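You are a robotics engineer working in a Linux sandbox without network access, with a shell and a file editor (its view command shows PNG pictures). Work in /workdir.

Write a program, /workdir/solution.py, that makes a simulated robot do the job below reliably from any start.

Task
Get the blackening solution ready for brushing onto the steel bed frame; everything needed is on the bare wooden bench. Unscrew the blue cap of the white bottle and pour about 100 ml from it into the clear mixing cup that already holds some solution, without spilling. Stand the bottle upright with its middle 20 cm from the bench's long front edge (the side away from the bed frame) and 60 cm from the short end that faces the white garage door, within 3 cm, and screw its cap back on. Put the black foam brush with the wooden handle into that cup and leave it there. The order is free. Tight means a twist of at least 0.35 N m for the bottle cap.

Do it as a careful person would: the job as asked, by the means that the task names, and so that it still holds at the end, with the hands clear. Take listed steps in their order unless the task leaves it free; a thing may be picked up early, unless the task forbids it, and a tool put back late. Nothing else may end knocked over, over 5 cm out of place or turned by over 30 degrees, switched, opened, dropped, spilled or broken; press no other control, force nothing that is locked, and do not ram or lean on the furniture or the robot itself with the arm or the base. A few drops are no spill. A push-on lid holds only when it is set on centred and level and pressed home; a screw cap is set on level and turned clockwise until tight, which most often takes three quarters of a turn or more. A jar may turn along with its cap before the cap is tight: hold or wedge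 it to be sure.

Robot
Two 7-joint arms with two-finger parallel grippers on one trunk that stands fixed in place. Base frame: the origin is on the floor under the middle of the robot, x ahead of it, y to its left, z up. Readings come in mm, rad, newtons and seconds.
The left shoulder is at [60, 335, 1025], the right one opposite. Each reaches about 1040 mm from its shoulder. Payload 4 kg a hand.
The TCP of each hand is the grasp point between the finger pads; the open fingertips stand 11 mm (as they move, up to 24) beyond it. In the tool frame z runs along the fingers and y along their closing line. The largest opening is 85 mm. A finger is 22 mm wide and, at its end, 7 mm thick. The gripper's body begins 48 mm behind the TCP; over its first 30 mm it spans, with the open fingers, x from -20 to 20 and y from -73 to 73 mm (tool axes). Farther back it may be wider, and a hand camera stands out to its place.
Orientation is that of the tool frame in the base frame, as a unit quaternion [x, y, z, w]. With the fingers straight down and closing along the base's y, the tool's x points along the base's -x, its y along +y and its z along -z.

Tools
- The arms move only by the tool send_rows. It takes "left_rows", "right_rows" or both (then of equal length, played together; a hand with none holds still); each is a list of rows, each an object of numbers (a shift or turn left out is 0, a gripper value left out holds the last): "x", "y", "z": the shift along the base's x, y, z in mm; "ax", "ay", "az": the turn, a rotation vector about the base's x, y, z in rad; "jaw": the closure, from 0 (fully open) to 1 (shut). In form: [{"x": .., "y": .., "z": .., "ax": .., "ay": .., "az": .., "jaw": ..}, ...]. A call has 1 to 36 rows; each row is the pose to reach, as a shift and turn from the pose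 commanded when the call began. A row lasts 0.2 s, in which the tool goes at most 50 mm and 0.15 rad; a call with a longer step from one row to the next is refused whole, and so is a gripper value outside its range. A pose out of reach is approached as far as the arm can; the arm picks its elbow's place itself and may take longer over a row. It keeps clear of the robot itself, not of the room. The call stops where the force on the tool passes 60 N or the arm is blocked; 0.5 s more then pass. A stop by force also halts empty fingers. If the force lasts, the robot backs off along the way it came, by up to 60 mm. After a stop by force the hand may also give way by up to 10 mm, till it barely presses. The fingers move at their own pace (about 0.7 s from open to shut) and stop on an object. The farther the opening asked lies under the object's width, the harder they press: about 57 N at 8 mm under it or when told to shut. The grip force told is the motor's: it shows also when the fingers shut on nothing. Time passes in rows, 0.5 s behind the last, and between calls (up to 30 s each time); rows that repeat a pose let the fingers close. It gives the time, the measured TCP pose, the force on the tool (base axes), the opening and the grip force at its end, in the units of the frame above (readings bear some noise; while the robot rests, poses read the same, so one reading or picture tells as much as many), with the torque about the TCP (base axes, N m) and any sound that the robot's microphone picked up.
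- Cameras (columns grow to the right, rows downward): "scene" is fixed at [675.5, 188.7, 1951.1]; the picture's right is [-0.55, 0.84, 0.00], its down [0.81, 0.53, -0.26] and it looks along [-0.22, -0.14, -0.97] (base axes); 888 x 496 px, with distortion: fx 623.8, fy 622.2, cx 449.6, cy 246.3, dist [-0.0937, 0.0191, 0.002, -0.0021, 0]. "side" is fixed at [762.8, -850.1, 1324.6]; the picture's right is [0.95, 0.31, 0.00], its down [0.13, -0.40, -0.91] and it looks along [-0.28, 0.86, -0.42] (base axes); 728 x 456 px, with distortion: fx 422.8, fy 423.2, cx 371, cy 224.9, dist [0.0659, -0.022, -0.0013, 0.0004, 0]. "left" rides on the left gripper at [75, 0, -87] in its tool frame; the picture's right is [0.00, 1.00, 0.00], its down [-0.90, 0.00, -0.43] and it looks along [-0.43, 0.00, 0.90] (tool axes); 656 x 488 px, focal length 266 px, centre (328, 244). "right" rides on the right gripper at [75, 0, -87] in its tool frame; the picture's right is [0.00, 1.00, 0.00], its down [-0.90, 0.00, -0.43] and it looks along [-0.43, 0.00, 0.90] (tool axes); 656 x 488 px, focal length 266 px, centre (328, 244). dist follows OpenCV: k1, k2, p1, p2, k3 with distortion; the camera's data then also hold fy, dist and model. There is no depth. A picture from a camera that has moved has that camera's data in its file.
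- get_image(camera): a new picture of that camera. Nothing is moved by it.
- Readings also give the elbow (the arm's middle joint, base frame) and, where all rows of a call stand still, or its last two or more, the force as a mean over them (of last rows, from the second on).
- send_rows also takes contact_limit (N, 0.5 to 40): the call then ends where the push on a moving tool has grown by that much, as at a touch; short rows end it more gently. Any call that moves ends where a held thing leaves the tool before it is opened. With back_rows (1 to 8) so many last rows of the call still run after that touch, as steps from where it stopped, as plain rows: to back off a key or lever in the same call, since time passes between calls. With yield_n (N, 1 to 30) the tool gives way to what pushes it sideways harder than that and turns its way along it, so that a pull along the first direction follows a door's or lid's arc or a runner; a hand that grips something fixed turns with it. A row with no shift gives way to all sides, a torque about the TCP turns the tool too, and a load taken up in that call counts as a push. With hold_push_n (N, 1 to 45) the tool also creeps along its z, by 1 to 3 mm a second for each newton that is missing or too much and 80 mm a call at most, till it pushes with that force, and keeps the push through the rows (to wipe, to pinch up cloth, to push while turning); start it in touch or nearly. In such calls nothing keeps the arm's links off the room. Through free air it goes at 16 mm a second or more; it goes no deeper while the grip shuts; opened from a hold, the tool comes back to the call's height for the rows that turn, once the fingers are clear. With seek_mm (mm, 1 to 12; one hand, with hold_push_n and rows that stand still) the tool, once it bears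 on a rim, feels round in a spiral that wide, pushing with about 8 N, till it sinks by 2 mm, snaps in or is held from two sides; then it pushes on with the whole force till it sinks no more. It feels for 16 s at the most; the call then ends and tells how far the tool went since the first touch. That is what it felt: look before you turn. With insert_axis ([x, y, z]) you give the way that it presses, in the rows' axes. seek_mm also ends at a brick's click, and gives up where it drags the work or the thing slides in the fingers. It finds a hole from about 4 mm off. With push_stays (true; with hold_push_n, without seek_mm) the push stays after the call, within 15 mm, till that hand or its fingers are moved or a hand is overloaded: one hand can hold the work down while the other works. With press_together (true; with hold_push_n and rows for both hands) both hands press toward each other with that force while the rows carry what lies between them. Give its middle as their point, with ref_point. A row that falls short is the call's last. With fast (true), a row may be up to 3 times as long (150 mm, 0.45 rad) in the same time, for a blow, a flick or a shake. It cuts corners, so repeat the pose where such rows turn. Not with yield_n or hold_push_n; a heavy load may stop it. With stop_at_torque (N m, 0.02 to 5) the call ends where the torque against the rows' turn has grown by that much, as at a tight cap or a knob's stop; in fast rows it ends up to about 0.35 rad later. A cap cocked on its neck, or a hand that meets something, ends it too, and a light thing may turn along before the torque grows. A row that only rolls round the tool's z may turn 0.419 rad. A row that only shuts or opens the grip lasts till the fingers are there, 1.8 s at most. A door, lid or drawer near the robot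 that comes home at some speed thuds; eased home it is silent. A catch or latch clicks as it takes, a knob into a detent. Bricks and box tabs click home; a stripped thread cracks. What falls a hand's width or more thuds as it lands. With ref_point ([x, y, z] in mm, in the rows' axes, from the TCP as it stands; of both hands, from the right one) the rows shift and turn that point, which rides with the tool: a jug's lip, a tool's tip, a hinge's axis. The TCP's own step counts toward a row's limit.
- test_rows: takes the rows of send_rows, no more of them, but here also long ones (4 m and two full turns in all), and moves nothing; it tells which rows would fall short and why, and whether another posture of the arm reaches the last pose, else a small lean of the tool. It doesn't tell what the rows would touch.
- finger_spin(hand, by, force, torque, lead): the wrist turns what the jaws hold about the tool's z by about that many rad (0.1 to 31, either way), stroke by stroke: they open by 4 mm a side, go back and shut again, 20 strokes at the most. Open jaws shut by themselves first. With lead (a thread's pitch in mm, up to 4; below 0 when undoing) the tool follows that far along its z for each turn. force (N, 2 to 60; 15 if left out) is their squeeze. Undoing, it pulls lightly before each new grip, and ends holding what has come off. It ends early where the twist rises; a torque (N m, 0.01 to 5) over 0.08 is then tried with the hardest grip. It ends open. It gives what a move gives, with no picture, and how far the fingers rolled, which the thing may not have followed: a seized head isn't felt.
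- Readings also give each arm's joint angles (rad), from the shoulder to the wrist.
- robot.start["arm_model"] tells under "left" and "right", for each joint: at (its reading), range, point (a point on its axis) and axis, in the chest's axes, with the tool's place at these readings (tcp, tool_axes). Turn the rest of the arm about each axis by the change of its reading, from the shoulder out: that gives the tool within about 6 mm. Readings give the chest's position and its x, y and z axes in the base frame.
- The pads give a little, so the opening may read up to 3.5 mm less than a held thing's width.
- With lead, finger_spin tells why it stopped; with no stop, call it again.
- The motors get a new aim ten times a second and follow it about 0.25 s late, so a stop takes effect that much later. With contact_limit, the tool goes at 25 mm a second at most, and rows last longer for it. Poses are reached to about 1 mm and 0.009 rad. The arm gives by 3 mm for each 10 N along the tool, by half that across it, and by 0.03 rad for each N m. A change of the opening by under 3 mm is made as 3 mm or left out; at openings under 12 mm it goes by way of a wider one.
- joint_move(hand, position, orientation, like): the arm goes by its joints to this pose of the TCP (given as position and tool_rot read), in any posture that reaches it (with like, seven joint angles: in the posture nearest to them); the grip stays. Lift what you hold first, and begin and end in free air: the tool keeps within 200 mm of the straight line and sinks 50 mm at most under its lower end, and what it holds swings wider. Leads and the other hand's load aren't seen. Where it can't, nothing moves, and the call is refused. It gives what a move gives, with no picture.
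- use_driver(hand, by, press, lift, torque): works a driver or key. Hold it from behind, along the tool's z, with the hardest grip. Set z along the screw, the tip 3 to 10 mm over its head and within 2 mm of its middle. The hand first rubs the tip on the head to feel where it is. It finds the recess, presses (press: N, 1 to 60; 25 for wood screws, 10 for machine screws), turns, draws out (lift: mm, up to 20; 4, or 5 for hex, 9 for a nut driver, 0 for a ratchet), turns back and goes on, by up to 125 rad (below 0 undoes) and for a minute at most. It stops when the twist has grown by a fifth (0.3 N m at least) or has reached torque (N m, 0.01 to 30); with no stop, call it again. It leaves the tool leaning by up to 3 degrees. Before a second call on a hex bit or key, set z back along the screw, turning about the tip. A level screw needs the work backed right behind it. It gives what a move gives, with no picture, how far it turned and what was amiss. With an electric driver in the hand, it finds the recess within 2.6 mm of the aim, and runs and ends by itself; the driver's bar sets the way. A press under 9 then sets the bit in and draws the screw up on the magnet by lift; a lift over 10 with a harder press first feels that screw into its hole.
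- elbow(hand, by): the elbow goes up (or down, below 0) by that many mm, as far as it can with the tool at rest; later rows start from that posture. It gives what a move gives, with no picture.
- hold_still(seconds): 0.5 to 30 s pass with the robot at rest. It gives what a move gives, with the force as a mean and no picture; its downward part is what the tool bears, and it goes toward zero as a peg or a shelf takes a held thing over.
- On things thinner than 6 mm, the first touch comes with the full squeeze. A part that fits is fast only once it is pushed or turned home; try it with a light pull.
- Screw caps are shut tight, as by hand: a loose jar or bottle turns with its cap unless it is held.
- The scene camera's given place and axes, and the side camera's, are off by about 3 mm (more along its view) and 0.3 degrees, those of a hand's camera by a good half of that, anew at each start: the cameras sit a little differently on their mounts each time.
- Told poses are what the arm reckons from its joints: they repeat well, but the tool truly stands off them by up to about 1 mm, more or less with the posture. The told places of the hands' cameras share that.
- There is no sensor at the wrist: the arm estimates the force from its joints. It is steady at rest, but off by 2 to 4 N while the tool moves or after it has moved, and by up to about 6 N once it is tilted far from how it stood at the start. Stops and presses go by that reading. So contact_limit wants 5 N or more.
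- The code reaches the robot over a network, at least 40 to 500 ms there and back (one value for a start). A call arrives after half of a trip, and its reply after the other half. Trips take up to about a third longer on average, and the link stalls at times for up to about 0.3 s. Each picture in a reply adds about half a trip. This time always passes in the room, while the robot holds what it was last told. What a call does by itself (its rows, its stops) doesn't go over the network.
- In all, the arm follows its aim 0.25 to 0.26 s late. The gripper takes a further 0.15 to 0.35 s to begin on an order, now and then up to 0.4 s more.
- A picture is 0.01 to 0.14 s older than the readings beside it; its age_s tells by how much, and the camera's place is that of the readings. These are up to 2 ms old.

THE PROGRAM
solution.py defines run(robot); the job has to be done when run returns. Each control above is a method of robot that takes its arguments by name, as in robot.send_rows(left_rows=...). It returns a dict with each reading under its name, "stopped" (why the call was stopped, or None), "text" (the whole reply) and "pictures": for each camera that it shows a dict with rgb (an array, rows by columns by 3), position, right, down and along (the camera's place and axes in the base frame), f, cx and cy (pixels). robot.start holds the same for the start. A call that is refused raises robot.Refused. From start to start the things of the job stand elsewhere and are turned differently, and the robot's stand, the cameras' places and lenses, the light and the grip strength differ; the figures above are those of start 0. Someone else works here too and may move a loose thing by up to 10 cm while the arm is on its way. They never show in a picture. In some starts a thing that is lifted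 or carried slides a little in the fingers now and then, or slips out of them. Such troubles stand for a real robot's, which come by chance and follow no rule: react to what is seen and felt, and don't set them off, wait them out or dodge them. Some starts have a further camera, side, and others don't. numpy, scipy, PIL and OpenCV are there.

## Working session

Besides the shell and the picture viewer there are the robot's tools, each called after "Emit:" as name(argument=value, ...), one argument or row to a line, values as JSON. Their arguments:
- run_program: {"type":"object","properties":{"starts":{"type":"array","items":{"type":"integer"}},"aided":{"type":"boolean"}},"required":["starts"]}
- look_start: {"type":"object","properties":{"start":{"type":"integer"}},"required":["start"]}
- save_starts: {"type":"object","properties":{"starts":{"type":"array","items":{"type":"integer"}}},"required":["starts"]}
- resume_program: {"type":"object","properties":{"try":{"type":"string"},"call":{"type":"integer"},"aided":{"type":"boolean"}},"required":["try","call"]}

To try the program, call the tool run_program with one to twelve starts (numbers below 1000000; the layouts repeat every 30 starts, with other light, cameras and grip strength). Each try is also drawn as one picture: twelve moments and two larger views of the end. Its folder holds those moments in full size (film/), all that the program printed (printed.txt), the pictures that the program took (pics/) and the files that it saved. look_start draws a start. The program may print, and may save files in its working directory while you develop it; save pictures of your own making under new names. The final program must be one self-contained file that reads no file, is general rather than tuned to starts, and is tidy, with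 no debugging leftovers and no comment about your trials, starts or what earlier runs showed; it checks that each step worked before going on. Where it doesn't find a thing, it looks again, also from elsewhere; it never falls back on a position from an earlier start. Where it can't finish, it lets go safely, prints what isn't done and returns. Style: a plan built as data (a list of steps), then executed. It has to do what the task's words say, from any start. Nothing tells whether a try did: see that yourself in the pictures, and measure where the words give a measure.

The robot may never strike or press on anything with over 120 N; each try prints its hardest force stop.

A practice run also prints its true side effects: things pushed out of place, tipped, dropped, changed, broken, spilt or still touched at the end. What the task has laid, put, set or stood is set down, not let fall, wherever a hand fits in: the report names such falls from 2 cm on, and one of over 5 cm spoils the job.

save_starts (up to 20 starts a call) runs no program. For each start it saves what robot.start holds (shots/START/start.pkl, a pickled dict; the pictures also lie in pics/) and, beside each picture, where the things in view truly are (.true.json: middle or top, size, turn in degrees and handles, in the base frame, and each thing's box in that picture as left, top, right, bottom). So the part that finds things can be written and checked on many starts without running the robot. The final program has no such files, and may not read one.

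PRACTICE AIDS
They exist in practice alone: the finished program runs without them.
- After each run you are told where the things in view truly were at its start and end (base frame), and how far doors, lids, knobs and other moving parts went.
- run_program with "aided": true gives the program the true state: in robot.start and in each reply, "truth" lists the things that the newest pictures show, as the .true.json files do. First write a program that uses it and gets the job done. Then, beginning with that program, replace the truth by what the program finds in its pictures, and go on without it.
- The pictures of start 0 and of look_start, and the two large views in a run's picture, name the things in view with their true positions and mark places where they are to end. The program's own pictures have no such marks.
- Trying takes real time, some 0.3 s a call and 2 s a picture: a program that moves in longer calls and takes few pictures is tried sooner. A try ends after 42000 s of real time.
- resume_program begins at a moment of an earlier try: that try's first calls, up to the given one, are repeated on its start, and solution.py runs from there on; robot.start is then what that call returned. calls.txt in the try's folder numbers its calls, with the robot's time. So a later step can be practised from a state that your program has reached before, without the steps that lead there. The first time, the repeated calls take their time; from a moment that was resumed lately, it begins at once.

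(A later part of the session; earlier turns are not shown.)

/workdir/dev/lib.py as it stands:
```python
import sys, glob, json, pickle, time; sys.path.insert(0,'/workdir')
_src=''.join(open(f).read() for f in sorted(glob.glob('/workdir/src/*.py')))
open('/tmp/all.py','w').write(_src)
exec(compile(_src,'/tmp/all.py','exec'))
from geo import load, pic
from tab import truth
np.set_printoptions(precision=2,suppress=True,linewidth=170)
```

```bash
cd /workdir && sed -n 1,420p solution.py
```

```text
"""Gets the blackening solution ready: uncap the bottle, pour 100 ml, cap it, stand it in its place, put the brush in.

The left hand holds the bottle from the side. The right hand works the cap, and watches the level in the cup with its
camera while the left one pours. Whichever hand reaches better takes the brush. Lengths are in mm and angles in rad,
in the base frame.
"""
from collections import namedtuple

import cv2
import numpy as np
from scipy import ndimage
from scipy.spatial.transform import Rotation

# What is asked.
POUR_ML = 100.0
GOAL_FROM_FRONT, GOAL_FROM_END = 200.0, 600.0
CAP_TWIST = 0.55

# The things. Outlines are (height, radius).
BENCH_TOP = 800.0
BOTTLE = np.array([(0, 36), (114, 36), (138, 27.5), (151, 13.4), (168, 13.4)])
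BOTTLE_RADIUS, NECK_TOP, NECK_RADIUS = 36.0, 168.0, 13.4
CAP_TOP, CAP_HEIGHT, CAP_RADIUS = 171.0, 16.0, 16.5
CUP = np.array([(0, 38.5), (60, 43.5), (118, 49.0)])
CUP_FLOOR, RIM_HEIGHT, RIM_RADIUS = 4.0, 123.0, 52.0
BRUSH_LENGTH, FOAM_LENGTH, FOAM_WIDTH, FOAM_HEIGHT, HANDLE_RADIUS = 175.0, 65.0, 50.0, 16.0, 5.5

UP = np.array([0.0, 0.0, 1.0])
rad = np.radians


class Trouble(Exception):
    """A step did not work."""


class NoWay(Trouble):
    """The room, as far as it is known, leaves no way for a move."""


class Refusal(Trouble):
    """The robot has not taken a call."""


# ---------------------------------------------------------------- geometry

def norm(v):
    return np.linalg.norm(v, axis=-1)


def heading(yaw):
    yaw = np.asarray(yaw, float)
    return np.stack([np.cos(yaw), np.sin(yaw), np.zeros_like(yaw)], -1)


def wrap(angle):
    return (angle + np.pi) % (2 * np.pi) - np.pi


def turn(axis, angle):
    """Rotation matrices about unit axes; both arguments broadcast."""
    v = np.asarray(axis, float) * np.asarray(angle, float)[..., None]
    return Rotation.from_rotvec(v.reshape(-1, 3)).as_matrix().reshape(v.shape + (3,))


def turn_vector(R):
    return Rotation.from_matrix(R.reshape(-1, 3, 3)).as_rotvec().reshape(R.shape[:-1])


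def apply(R, v):
    return (R @ np.asarray(v, float)[..., None])[..., 0]


def tool_axes(yaw, pitch, roll=0.0):
    """The tool pointing toward yaw, pitch below level; unrolled, its camera is on top."""
    return turn(UP, yaw) @ turn((0, 1, 0), np.pi / 2 + np.asarray(pitch)) @ turn(UP, np.pi + np.asarray(roll))


def on_bench(xy, height=0.0):
    xy = np.asarray(xy, float)[..., :2]
    return np.concatenate([xy, np.zeros_like(xy[..., :1])], -1) + (BENCH_TOP + np.asarray(height))[..., None] * UP


def level(poses, height=FOAM_HEIGHT / 2):
    """The frames of the level brush at (x, y, direction of the foam); it lies on the bench unless it is higher."""
    return on_bench(poses, height), turn(UP, poses[..., 2])


def grid(*axes):
    """All combinations of the values, one flat array for each axis."""
    return [a.ravel() for a in np.meshgrid(*axes, indexing="ij")]


def place_balls(balls, p, R):
    """Balls (x, y, z, radius) of a body, with that body at the poses p, R."""
    centres = p[..., None, :] + balls[:, :3] @ np.swapaxes(R, -1, -2)
    return np.concatenate([centres, np.broadcast_to(balls[:, 3:], centres.shape[:-1] + (1,))], -1)


def rings(outline, foot, axes=np.eye(3)):
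    """Points round a body with this outline."""
    circle = heading(rad(np.arange(0, 360, 22.5)))
    return foot + np.vstack([height * UP + radius * circle for height, radius in outline]) @ axes.T


def finger_reach(opening):
    """How far the fingertips stand beyond the TCP."""
    return np.sqrt(57.15 ** 2 - (opening / 2 - 5.2) ** 2) - 32.3


def hand_balls(opening, fingers=True):
    """The hand and wrist as balls in the tool frame."""
    half, tip = opening / 2, finger_reach(opening)
    balls = [(0, 0, -70, 26), (0, 0, -104, 40), (0, 0, -140, 43), (80, 0, -101, 22), (-46, 0, -101, 24),
             (0, 0, -185, 48), (0, 0, -230, 48), (0, 0, -270, 50), (0, 0, -310, 58)]
    for s in (-1, 1):
        balls += [(64, 26 * s, -153, 24), (0, (half + 15) * s, tip - 56, 21), (0, (38 + 0.4 * half) * s, -76, 22)]
        if fingers:
            balls += [(0, (half + 4) * s, tip - 9, 12), (0, (half + 6) * s, tip - 29, 13)]
    return np.array(balls, float)


def hand_blocks(opening):
    """The parts of the hand that its own camera sees, as convex bodies in the tool frame."""
    half, tip = opening / 2, finger_reach(opening)
    blocks = [[(20, -45, -52), (20, 45, -52), (38, -45, -76), (38, 45, -76)]]
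    for s in (-1, 1):
        blocks += [[(12, s * (half - 1), tip + 1), (12, s * (half + 8), tip + 1),
                    (12, s * (half - 1), tip - 38), (12, s * (half + 15), tip - 38)],
                   [(15, s * (half - 1), tip - 38), (15, s * (half + 30), tip - 44), (15, s * (half + 60), -76),
                    (20, s * (half - 2), tip - 50), (20, s * 8, -76)]]
    return [np.vstack([block, np.multiply(block, (-1, 1, 1))]) for block in blocks]


class Arm:
    """One arm's kinematics, from the model that the robot tells."""

    def __init__(self, start, name):
        model = start["arm_model"][name]
        axes, chest = np.array(start["chest axes"]), np.array(start["chest position"])
        self.zero = np.array(model["at"])
        self.limit = np.array(model["range"])[:, 1]
        self.points = np.array(model["point"]) @ axes + chest
        self.axes = np.array(model["axis"]) @ axes
        self.axes /= norm(self.axes)[:, None]
        self.tcp = np.array(model["tcp"]) @ axes + chest
        self.tool = Rotation.from_matrix((np.array(model["tool_axes"]) @ axes).T).as_matrix()
        self.shoulder = np.append(self.points[0, :2], self.points[1, 2])
        links = np.diff([self.points[1], self.points[3], self.points[5], self.tcp], axis=0)
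        self.lengths = norm(links)
        mast = [(-50, 0, z, 60) for z in range(850, 1700, 100)]
        mounts = [(self.shoulder[0], side * self.shoulder[1], z, 60) for side in (-1, 1) for z in (820, 900)]
        self.stand = np.array(mast + mounts)
        self.sense = np.ones(7)
        self.sense[::2] = np.sign(np.sum(self.axes[::2] * np.vstack([UP, links]), 1))

    def forward(self, q):
        """TCP, tool axes and elbow at these joint angles."""
        R, shift = np.eye(3), np.zeros(3)
        for j in range(7):
            point = apply(R, self.points[j]) + shift
            if j == 3:
                elbow = point
            R = R @ turn(self.axes[j], q[..., j] - self.zero[j])
            shift = point - apply(R, self.points[j])
        return apply(R, self.tcp) + shift, R @ self.tool, elbow

    def solve(self, p, R):
        """Joint angles with the elbow up, the elbow, and the ease: how far (mm) the pose is from any limit."""
        upper, fore, tool = self.lengths
        span = p - tool * R[..., 2] - self.shoulder
        length = norm(span)
        q1 = np.arctan2(span[..., 1], span[..., 0])
        q4 = np.arccos(np.clip((length ** 2 - upper ** 2 - fore ** 2) / (2 * upper * fore), -1, 1))
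        q2 = np.arctan2(norm(span[..., :2]), span[..., 2]) - np.arctan2(fore * np.sin(q4), upper + fore * np.cos(q4))
        M = np.swapaxes(turn(UP, q1) @ turn((0, 1, 0), q2 + q4), -1, -2) @ R @ turn(UP, np.pi)
        level = 1 - 2 * R[..., 2, 2] ** 2
        bend = np.where(M[..., 0, 2] < 0.9 * level * np.abs(M[..., 1, 2]), -1.0, 1.0)
        q5 = np.arctan2(bend * M[..., 1, 2], bend * M[..., 0, 2])
        q6 = bend * np.arccos(np.clip(M[..., 2, 2], -1, 1))
        q7 = np.arctan2(bend * M[..., 2, 1], -bend * M[..., 2, 0])
        q = np.stack([q1, q2, np.zeros_like(q1), q4, q5, q6, q7], -1) * self.sense
        elbow = self.shoulder + upper * (np.sin(q2)[..., None] * heading(q1) + np.cos(q2)[..., None] * UP)
        ease = np.minimum(1.5 * (upper + fore - length), 150 * (self.limit - np.abs(q)).min(-1))
        return q, elbow, ease

    def balls(self, p, R, elbow, hand):
        """The hand's balls at these poses, with the forearm and the upper arm."""
        wrist = p - self.lengths[2] * R[..., 2]
        share = np.array([0.25, 0.5, 0.75, 1.0])[:, None]
        centres = np.concatenate([wrist[..., None, :] + share * (elbow - wrist)[..., None, :],
                                  elbow[..., None, :] + 0.8 * share * (self.shoulder - elbow)[..., None, :]], -2)
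        links = np.concatenate([centres, np.full(centres.shape[:-1] + (1,), 60.0)], -1)
        return np.concatenate([place_balls(hand, p, R), links], -2)


class Bench:
    """The bench top: its front corner on the garage door's side, and the direction away from its front edge."""

    def __init__(self, corner, yaw):
        self.corner, self.yaw = np.asarray(corner, float), yaw
        self.axes = np.array([heading(yaw)[:2], heading(yaw - np.pi / 2)[:2]])

    def point(self, from_front, from_end):
        return self.corner + np.stack([from_front, from_end], -1) @ self.axes

    def measure(self, xy):
        """Distances from the front edge and from the end."""
        return (np.asarray(xy)[..., :2] - self.corner) @ self.axes.T


class Room:
    """What the arms have to keep clear of: the bench, the clutter on it and the things of the job."""
    CELL, FIRST, SHAPE = 10.0, np.array([-100.0, -200.0, 0.0]), (75, 170, 50)

    def __init__(self, bench):
        self.bench = bench
        self.heights, self.distance = np.zeros(self.SHAPE[:2]), np.full(self.SHAPE, 1000.0)
        self.bottle = self.cup = self.brush = self.cap = None
        self.dipped = False

    def set_clutter(self, heights):
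        """Low heights count as flat, since a flat thing hides as much wood as a low tent over it would."""
        self.heights = heights
        likely = np.interp(heights, (0, 20, 140, 200, 240), (0, 15, 25, 200, 240))
        free = np.arange(self.SHAPE[2]) * self.CELL >= likely[..., None]
        if not free.all():
            self.distance = ndimage.distance_transform_edt(free) * self.CELL - self.CELL / 2

    def cells(self):
        """The bench points that the clutter's heights belong to."""
        index = np.indices(self.SHAPE[:2]) * self.CELL
        return self.bench.point(index[0] + self.FIRST[0], index[1] + self.FIRST[1])

    def posts(self, skip):
        """The things of the job as upright cylinders (x, y, radius, height)."""
        posts = []
        if self.bottle is not None and "bottle" not in skip:
            posts += [(*self.bottle, BOTTLE_RADIUS, 140), (*self.bottle, CAP_RADIUS, CAP_TOP)]
        if self.cup is not None and "cup" not in skip:
            posts += [(*self.cup, RIM_RADIUS + 2, RIM_HEIGHT + 2)]
            if self.dipped:
                posts += [(*self.cup, RIM_RADIUS + 25, BRUSH_LENGTH + 15)]
        if self.cap is not None and "cap" not in skip:
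            posts += [(*self.cap, CAP_RADIUS, CAP_HEIGHT)]
        if self.brush is not None and "brush" not in skip:
            for along, radius in ((-78, 10), (-58, 10), (-38, 10), (-18, 10), (2, 10), (42, 31), (68, 31)):
                posts += [(*(self.brush[:2] + along * heading(self.brush[2])[:2]), radius, FOAM_HEIGHT)]
        return posts

    def clearance(self, balls, skip=()):
        """The least gap between each set of balls and the room, leaving out what skip names."""
        flat, height = self.bench.measure(balls), balls[..., 2] - BENCH_TOP
        index = (np.concatenate([flat, height[..., None]], -1) - self.FIRST) / self.CELL
        gap = ndimage.map_coordinates(self.distance, np.moveaxis(index, -1, 0), order=1, mode="nearest")
        if "bench" not in skip:
            gap = np.minimum(gap, height)
        for x, y, radius, top in self.posts(skip):
            side, above = norm(balls[..., :2] - (x, y)) - radius, height - top
            outside = np.hypot(np.maximum(side, 0), np.maximum(above, 0))
            gap = np.minimum(gap, outside + np.minimum(np.maximum(side, above), 0))
        return (gap - balls[..., 3]).min(-1)


def gap_between(balls, others):
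    """The least gap between each set of balls and one other set."""
    x, y, z, radius = np.ascontiguousarray(np.moveaxis(balls, -1, 0), np.float32)
    gap = np.full(x.shape, np.inf, np.float32)
    for ox, oy, oz, other_radius in np.asarray(others, np.float32):
        np.minimum(gap, np.sqrt((x - ox) ** 2 + (y - oy) ** 2 + (z - oz) ** 2) - other_radius, out=gap)
    return (gap - radius).min(-1)


# ---------------------------------------------------------------- seeing

CLIPPED = 249      # the brightness from which a pixel's colour is lost
EDGE_BLUR = 2.7    # over so many pixels to either side an edge shows


def ramp(value, low, high):
    return np.clip((value - low) / (high - low), 0, 1)


class View:
    """One picture with its camera, leaving out what the convex bodies in_front hide.

    Colours are scaled so that the bench's wood always looks the same.
    """
    WOOD = np.array([205.0, 176.0, 134.0])

    def __init__(self, picture, in_front=()):
        self.origin = np.array(picture["position"], float)
        self.axes = np.array([picture["right"], picture["down"], picture["along"]], float)
        self.focal = np.array([picture["f"], picture.get("fy", picture["f"])], float)
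        self.centre = np.array([picture["cx"], picture["cy"]], float) - 0.5
        self.lens = np.array(picture.get("dist", np.zeros(5)), float)
        rgb = cv2.GaussianBlur(np.asarray(picture["rgb"], np.float32), (0, 0), 0.7)
        self.size = np.array(rgb.shape[1::-1])
        clipped = rgb.max(2) > CLIPPED
        rgb = rgb * self.balance(rgb)
        self.light = light = rgb.mean(2)
        self.warmth = warmth = (rgb[..., 0] - rgb[..., 2]) / (rgb.sum(2) + 30)
        self.wood = np.maximum(ramp(warmth, 0.085, 0.11) * ramp(warmth, 0.21, 0.18) * ramp(light, 100, 130), clipped)
        self.white = ramp(warmth, 0.105, 0.08) * ramp(warmth, -0.02, 0.005) * ramp(light, 90, 135)
        self.blue = ramp(warmth, 0.005, -0.035)
        self.cool = ramp(warmth, 0.09, 0.05) * ramp(light, 200, 170)
        self.dark = ramp(light, 100, 75) * ramp(warmth, -0.05, -0.02)
        self.tone = np.log(light + 15)
        self.slopes = np.dstack([cv2.Sobel(channel, cv2.CV_32F, dx, 1 - dx, scale=1 / 8)
                                 for dx in (1, 0) for channel in (self.tone, 4 * cv2.GaussianBlur(warmth, (0, 0), 1))])
        self.open = np.zeros(light.shape, np.float32)
        self.open[1:-1, 1:-1] = 1
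        for points in in_front:
            pixels = self.project(points)
            pixels = pixels[pixels[:, 0] > -999]
            if len(pixels) > 2:
                cv2.fillConvexPoly(self.open, cv2.convexHull(np.round(pixels).astype(np.int32)), 0)

    def balance(self, rgb):
        """Channel gains, from the warmest of the pixels that look at bench height in front of the robot."""
        v, u = np.mgrid[0:self.size[1]:4, 0:self.size[0]:4].reshape(2, -1)
        rays = np.c_[(np.c_[u, v] - self.centre) / self.focal, np.ones(len(u))] @ self.axes
        hits = self.origin + rays * (BENCH_TOP - self.origin[2]) / np.minimum(rays[:, 2:], -1e-3)
        ahead = np.all((hits[:, :2] > (430, -800)) & (hits[:, :2] < (1300, 600)), 1)
        colours = rgb[v, u][ahead]
        if len(colours) < 100:
            return np.float32(1)
        colours = colours[colours[:, 0] >= 0.65 * np.percentile(colours[:, 0], 95)]
        if np.sum(colours.max(1) <= CLIPPED) >= 30:
            colours = colours[colours.max(1) <= CLIPPED]
        excess = colours[:, 0] - colours[:, 2]
        top = np.percentile(excess, 95)
        return (self.WOOD / np.maximum(np.median(colours[excess >= top - 0.25 * abs(top)], 0), 40)).astype(np.float32)

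    def project(self, points):
        """Pixels of points; those behind the camera or far outside its view come out as -1000."""
        c = (np.asarray(points) - self.origin) @ self.axes.T
        x, y = np.moveaxis(c[..., :2] / np.maximum(c[..., 2:], 1e-3), -1, 0)
        r2 = np.minimum(x * x + y * y, 9.0)
        k1, k2, p1, p2, k3 = self.lens
        gain = 1 + r2 * (k1 + r2 * (k2 + r2 * k3))
        bent = np.stack([x * gain + 2 * p1 * x * y + p2 * (r2 + 2 * x * x),
                         y * gain + 2 * p2 * x * y + p1 * (r2 + 2 * y * y)], -1)
        return np.where((r2 < 3.5)[..., None], bent * self.focal + self.centre, -1000.0)

    def inside(self, pixels):
        return self.at(self.open, pixels) > 0.99

    @staticmethod
    def at(image, pixels):
        """The image's values at the pixels, 0 outside it."""
        flat = np.asarray(pixels, np.float32).reshape(-1, 2)
        rows = np.concatenate([flat, np.zeros((1024 - len(flat) % 1024, 2), np.float32)]).reshape(-1, 1024, 2)
        values = cv2.remap(image, rows, None, cv2.INTER_LINEAR).reshape((-1,) + image.shape[2:])
        return values[:len(flat)].reshape(pixels.shape[:-1] + image.shape[2:])

    def sample(self, image, points):
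        return self.at(image, self.project(points))

    def grain(self, point):
        """The size of a pixel at that point."""
        return norm(point - self.origin) / self.focal[0]

    def across(self, points, along):
        """Pixels of points on a curve, and the unit normals of its image."""
        pixels = self.project(points)
        tangent = self.project(points + 0.5 * along) - pixels
        return pixels, tangent[..., ::-1] * (1, -1) / (norm(tangent)[..., None] + 1e-9)

    def contrast(self, pixels, normal):
        """How fast the colour changes at the pixels, along the normals."""
        slopes = self.at(self.slopes, pixels)
        return norm(slopes[..., :2] * normal[..., :1] + slopes[..., 2:] * normal[..., 1:])

    def edge(self, curve, faint=0.05):
        """How well (0 to 1) the picture shows an edge along a curve, by the part of it that lies in view."""
        points, along, real = curve
        pixels, normal = self.across(points, along)
        strength = self.contrast(pixels, normal)
        return self.mean(strength / (strength + faint), real & self.inside(pixels))

    def band(self, curve, half_width):
        """How well the picture shows edges on both sides of a curve."""
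        points, along, real = curve
        pixels, normal = self.across(points, along)
        aside = normal * (half_width / self.grain(points))[..., None]
        strength = np.sqrt(self.contrast(pixels + aside, normal) * self.contrast(pixels - aside, normal))
        return self.mean(strength / (strength + 0.1), real & self.inside(pixels + aside) & self.inside(pixels - aside))

    def ridge(self, curve, half_width):
        """How well the picture shows a bright line along a curve."""
        points, along, real = curve
        pixels, normal = self.across(points, along)
        aside = normal * np.maximum(1.0 + half_width / self.grain(points), 2.0)[..., None]
        rise = self.at(self.tone, pixels) - (self.at(self.tone, pixels + aside) + self.at(self.tone, pixels - aside)) / 2
        return self.mean(rise / (np.abs(rise) + 0.15), real & self.inside(pixels + aside) & self.inside(pixels - aside))

    def share(self, image, points):
        """The mean of an image over the points that lie in view."""
        pixels = self.project(points)
        return self.mean(self.at(image, pixels), self.inside(pixels), 0.9)

    @staticmethod
    def mean(values, valid, least=0.6):
        return (values * valid).sum(-1) / np.maximum(valid.sum(-1), least * valid.shape[-1])


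class Round:
    """Round bodies (a foot point and an axis each) as a camera sees them; angle 0 faces the camera."""

    def __init__(self, view, foot, axis=UP):
        self.foot, self.axis = foot[..., None, :], np.broadcast_to(axis, foot.shape)[..., None, :]
        to_camera = view.origin - self.foot
        self.camera_height = np.sum(to_camera * self.axis, -1)
        flat = to_camera - self.camera_height[..., None] * self.axis
        self.camera_radius = norm(flat) + 1e-6
        self.front = flat / self.camera_radius[..., None]
        self.side = np.cross(self.axis, self.front)

    def spoke(self, angle):
        return np.cos(angle)[..., None] * self.front + np.sin(angle)[..., None] * self.side
```

Emit:
run_program(
  starts=[275,276,277,278,279,280],
)

```text
start 275: the program ran to its end; ended at 523 s after 250 calls; force stops 0; side effects: none; picture: runs/033_start275/film.png
truly, at the start (base frame, mm): blackener bottle middle [641.0, 5.0, 884.0], turned -160.0 degrees; mixing cup middle [762.0, 239.0, 862.0], turned -39.0 degrees; bare bench top top [955.0, -115.0, 800.0], turned -90.0 degrees; foam brush middle [671.0, -344.0, 808.0], turned 69.0 degrees; bottle cap middle [641.0, 5.0, 963.0], turned -160.0 degrees
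truly, at the end (base frame, mm): blackener bottle middle [749.0, -47.0, 884.0], turned -138.0 degrees; mixing cup middle [762.0, 239.0, 862.0], turned -39.0 degrees; bare bench top top [955.0, -115.0, 800.0], turned -90.0 degrees; foam brush middle [780.0, 255.0, 905.0], turned -138.0 degrees
truly, parts that move: degreaser spray trigger turns from 0 (shut) to 20 (open) degrees: -0 at the start, -0 to -0 on the way, -0 at the end
Trying to put the brush into the cup: the brush is not in the hand.
Trying to put the brush into the cup: the brush's handle was not between the fingers.
Trying to put the brush into the cup: the left hand did not get there (stopped in row 5 (left hand): the held thing left the tool; the commanded pose is now the measured one).
Poured about 113 ml.

start 276: the program ran to its end; ended at 440 s after 199 calls; force stops 0; side effects: none; picture: runs/033_start276/film.png
truly, at the start (base frame, mm): blackener bottle middle [638.0, 238.0, 884.0], turned 80.0 degrees; mixing cup middle [630.0, 407.0, 862.0], turned 125.0 degrees; bare bench top top [905.0, -115.0, 800.0], turned -90.0 degrees; foam brush middle [556.0, -417.0, 808.0], turned 98.0 degrees; bottle cap middle [638.0, 238.0, 963.0], turned 80.0 degrees
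truly, at the end (base frame, mm): blackener bottle middle [696.0, -40.0, 884.0], turned 2.0 degrees; mixing cup middle [630.0, 407.0, 862.0], turned 125.0 degrees; bare bench top top [905.0, -115.0, 800.0], turned -90.0 degrees; foam brush middle [634.0, 383.0, 905.0], turned 105.0 degrees
truly, parts that move: degreaser spray trigger turns from 0 (shut) to 20 (open) degrees: -0 at the start, -0 to -0 on the way, -0 at the end
Poured about 106 ml.

start 277: the program ran to its end; ended at 505 s after 193 calls; force stops 0; side effects: none; picture: runs/033_start277/film.png
truly, at the start (base frame, mm): blackener bottle middle [585.0, -82.0, 884.0], turned 21.0 degrees; mixing cup middle [554.0, 115.0, 862.0], turned -10.0 degrees; bare bench top top [905.0, -115.0, 800.0], turned -90.0 degrees; foam brush middle [692.0, -272.0, 808.0], turned -133.0 degrees; bottle cap middle [585.0, -82.0, 963.0], turned 21.0 degrees
truly, at the end (base frame, mm): blackener bottle middle [703.0, -55.0, 884.0], turned 31.0 degrees; mixing cup middle [554.0, 115.0, 862.0], turned -10.0 degrees; foam brush middle [531.0, 126.0, 904.0], turned -26.0 degrees
Poured about 103 ml.

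start 278: the program ran to its end; ended at 425 s after 193 calls; force stops 0; side effects: none; picture: runs/033_start278/film.png
truly, at the start (base frame, mm): blackener bottle middle [759.0, 84.0, 884.0], turned 29.0 degrees; mixing cup middle [631.0, 342.0, 862.0], turned 83.0 degrees; bare bench top top [955.0, -115.0, 800.0], turned -90.0 degrees; foam brush middle [797.0, -263.0, 808.0], turned -116.0 degrees
truly, at the end (base frame, mm): blackener bottle middle [759.0, -55.0, 884.0], turned -9.0 degrees; mixing cup middle [631.0, 342.0, 862.0], turned 82.0 degrees; bare bench top top [955.0, -115.0, 800.0], turned -90.0 degrees; foam brush middle [619.0, 364.0, 903.0], turned -59.0 degrees
Poured about 99 ml.

start 279: the program ran to its end; ended at 425 s after 184 calls; force stops 0; side effects: none; picture: runs/033_start279/film.png
truly, at the start (base frame, mm): blackener bottle middle [568.0, -116.0, 884.0], turned 117.0 degrees; mixing cup middle [641.0, 52.0, 862.0], turned 28.0 degrees; bare bench top top [905.0, -165.0, 800.0], turned -90.0 degrees; foam brush middle [632.0, -526.0, 808.0], turned 171.0 degrees; bottle cap middle [568.0, -116.0, 963.0], turned 117.0 degrees
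truly, at the end (base frame, mm): blackener bottle middle [702.0, -106.0, 884.0], turned 148.0 degrees; mixing cup middle [641.0, 52.0, 862.0], turned 28.0 degrees; bare bench top top [905.0, -165.0, 800.0], turned -90.0 degrees; foam brush middle [657.0, 33.0, 905.0], turned 132.0 degrees
Poured about 105 ml.

start 280: the program ran to its end; ended at 445 s after 193 calls; force stops 0; side effects: none; picture: runs/033_start280/film.png
truly, at the start (base frame, mm): blackener bottle middle [696.0, -2.0, 884.0], turned 18.0 degrees; mixing cup middle [651.0, 238.0, 862.0], turned 132.0 degrees; bare bench top top [905.0, -115.0, 800.0], turned -90.0 degrees; foam brush middle [668.0, -248.0, 808.0], turned 170.0 degrees; bottle cap middle [696.0, -2.0, 963.0], turned 18.0 degrees
truly, at the end (base frame, mm): blackener bottle middle [705.0, -46.0, 884.0], turned -19.0 degrees; mixing cup middle [651.0, 238.0, 862.0], turned 132.0 degrees; bare bench top top [905.0, -115.0, 800.0], turned -90.0 degrees; foam brush middle [643.0, 216.0, 905.0], turned 68.0 degrees
truly, parts that move: degreaser spray trigger turns from 0 (shut) to 20 (open) degrees: -0 at the start, -0 to -0 on the way, -0 at the end
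Poured about 104 ml.
```

```bash
cd /workdir && cat runs/033_start275/printed.txt && cat dev/wet.py | head -30 && python3 dev/wet.py 033 && python3 dev/ends.py 033; ls -la pics/z.png pics/caps.png
```

```text
Trying to put the brush into the cup: the brush is not in the hand.
Trying to put the brush into the cup: the brush's handle was not between the fingers.
Trying to put the brush into the cup: the left hand did not get there (stopped in row 5 (left hand): the held thing left the tool; the commanded pose is now the measured one).
Poured about 113 ml.
"""wet.py RUN...: the bench round the cup, from above, after the pour against before -> pics/z.png"""
import sys; sys.path.insert(0,'/workdir/dev')
from lib import *
import os
ims=[]
for run in sys.argv[1:]:
  for d in sorted(glob.glob(f'/workdir/runs/{run}_start*')):
    s=d.split('start')[1]
    calls=[l.split()[3] for l in open(d+'/calls.txt') if l.strip() and l.split()[0].isdigit()]
    pics=sorted(p for p in glob.glob(d+'/pics/*.png') if not os.path.basename(p).startswith('000'))
    idx=[i for i,c in enumerate(calls) if c=='get_image']
    holds=[i for i,c in enumerate(calls) if c=='hold_still']
    if not holds: continue
    def L(p):
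        j=json.load(open(p[:-3]+'json')); j['rgb']=cv2.imread(p)[...,::-1].copy(); return j
    scenes=[(i,p) for i,p in zip(idx,pics) if 'scene' in p]
    before=[p for i,p in scenes if i<holds[0]]; after=[p for i,p in scenes if i>holds[-1]]
    if not after: continue
    b=L(before[1]); v=View(b); room=Room(find_bench([View(L(p)) for p in before[:2]]+[View(L(d+'/pics/000_%s.png'%h)) for h in ('left','right')]))
    cup,val=max((find_round(cup_score,View(L(p)),room) for p in before[:3]),key=lambda r:r[1])
    a=L(after[-1]) 
    g=np.arange(-130,131,1.25); pts=on_bench(cup+np.stack(np.meshgrid(-g,-g,indexing='ij'),-1))
    im=View.at(a['rgb'].astype(np.float32),v.project(pts))[...,::-1].clip(0,255).astype(np.uint8).copy()
    cv2.putText(im,s,(4,18),0,0.6,(0,0,255),2); ims.append(im)
C=9 if len(ims)>12 else 6
while len(ims)%C: ims.append(np.zeros_like(ims[0]))
cv2.imwrite('/workdir/pics/z.png',np.vstack([np.hstack(ims[i:i+C]) for i in range(0,len(ims),C)]))
275 2 spins 033_left.png 151_left.png 270_left.png
276 2 spins 035_left.png 152_left.png 223_left.png
277 2 spins 022_left.png 146_left.png 215_left.png
278 2 spins 035_left.png 149_left.png 215_left.png
279 2 spins 022_left.png 138_left.png 204_left.png
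280 2 spins 034_left.png 146_left.png 213_left.png
-rw-r--r-- 1 agent agent 618533 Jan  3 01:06 pics/caps.png
-rw-r--r-- 1 agent agent 309095 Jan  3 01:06 pics/z.png
```

View /workdir/runs/033_start275/film.png

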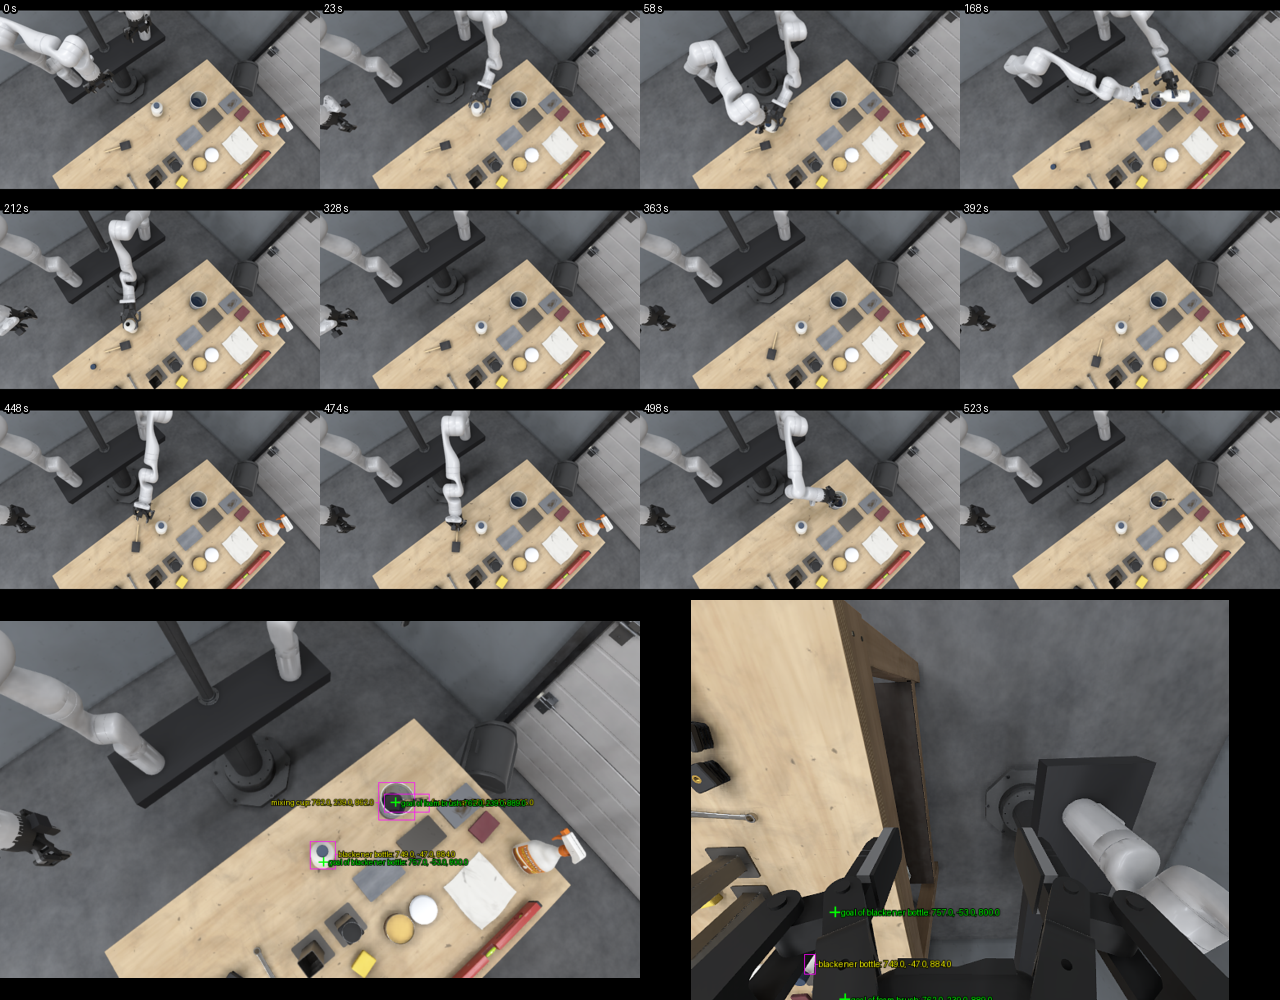

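View /workdir/pics/z.png

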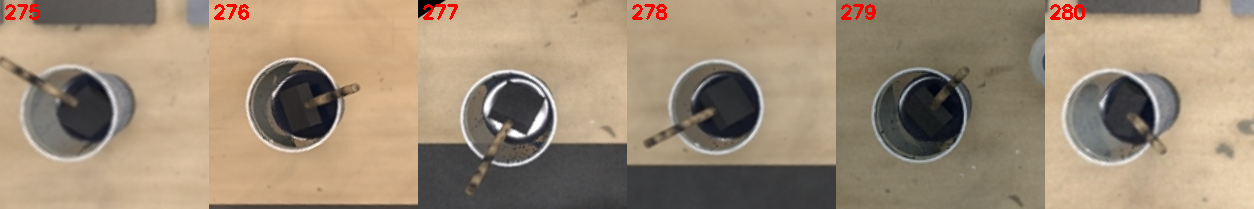

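View /workdir/pics/caps.png

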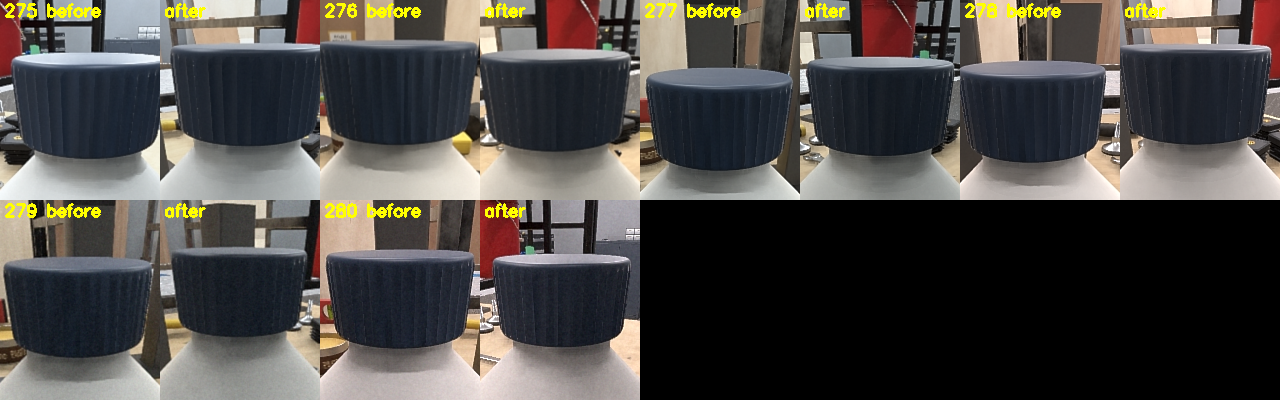

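```bash
cd /workdir && cmp solution.py dev/solution_final3.py && echo unchanged; for d in runs/031_start* runs/032_start* runs/033_start*; do echo "== ${d##*start}: $(tr '\n' '|' < $d/printed.txt | sed 's/Trying to //g')"; done
```

```text
unchanged
== 251: Poured about 98 ml.|
== 252: Poured about 102 ml.|
== 253: Poured about 95 ml.|
== 254: Poured about 108 ml.|
== 255: Poured about 107 ml.|
== 256: Poured about 102 ml.|
== 257: Poured about 108 ml.|
== 258: Poured about 97 ml.|
== 259: put the brush into the cup: the right hand did not get there (stopped in row 9 (right hand): the held thing left the tool; the commanded pose is now the measured one).|Poured about 94 ml.|
== 260: Poured about 100 ml.|
== 261: Poured about 92 ml.|
== 262: Poured about 95 ml.|
== 263: put the brush into the cup: the brush's handle was not between the fingers.|Poured about 101 ml.|
== 264: put the brush into the cup: the brush is not in the hand.|Poured about 95 ml.|
== 265: Poured about 105 ml.|
== 266: Poured about 95 ml.|
== 267: put the brush into the cup: the brush's handle was not between the fingers.|Poured about 112 ml.|
== 268: pour 100 ml into the cup: the bottle has slid too far between the fingers.|Poured about 95 ml.|
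== 269: Poured about 105 ml.|
== 270: Poured about 107 ml.|
== 271: Poured about 100 ml.|
== 272: put the brush into the cup: the brush's handle was not between the fingers.|Poured about 97 ml.|
== 273: Poured about 107 ml.|
== 274: put the brush into the cup: the brush's handle was not between the fingers.|Poured about 110 ml.|
== 275: put the brush into the cup: the brush is not in the hand.|put the brush into the cup: the brush's handle was not between the fingers.|put the brush into the cup: the left hand did not get there (stopped in row 5 (left hand): the held thing left the tool; the commanded pose is now the measured one).|Poured about 113 ml.|
== 276: Poured about 106 ml.|
== 277: Poured about 103 ml.|
== 278: Poured about 99 ml.|
== 279: Poured about 105 ml.|
== 280: Poured about 104 ml.|
```

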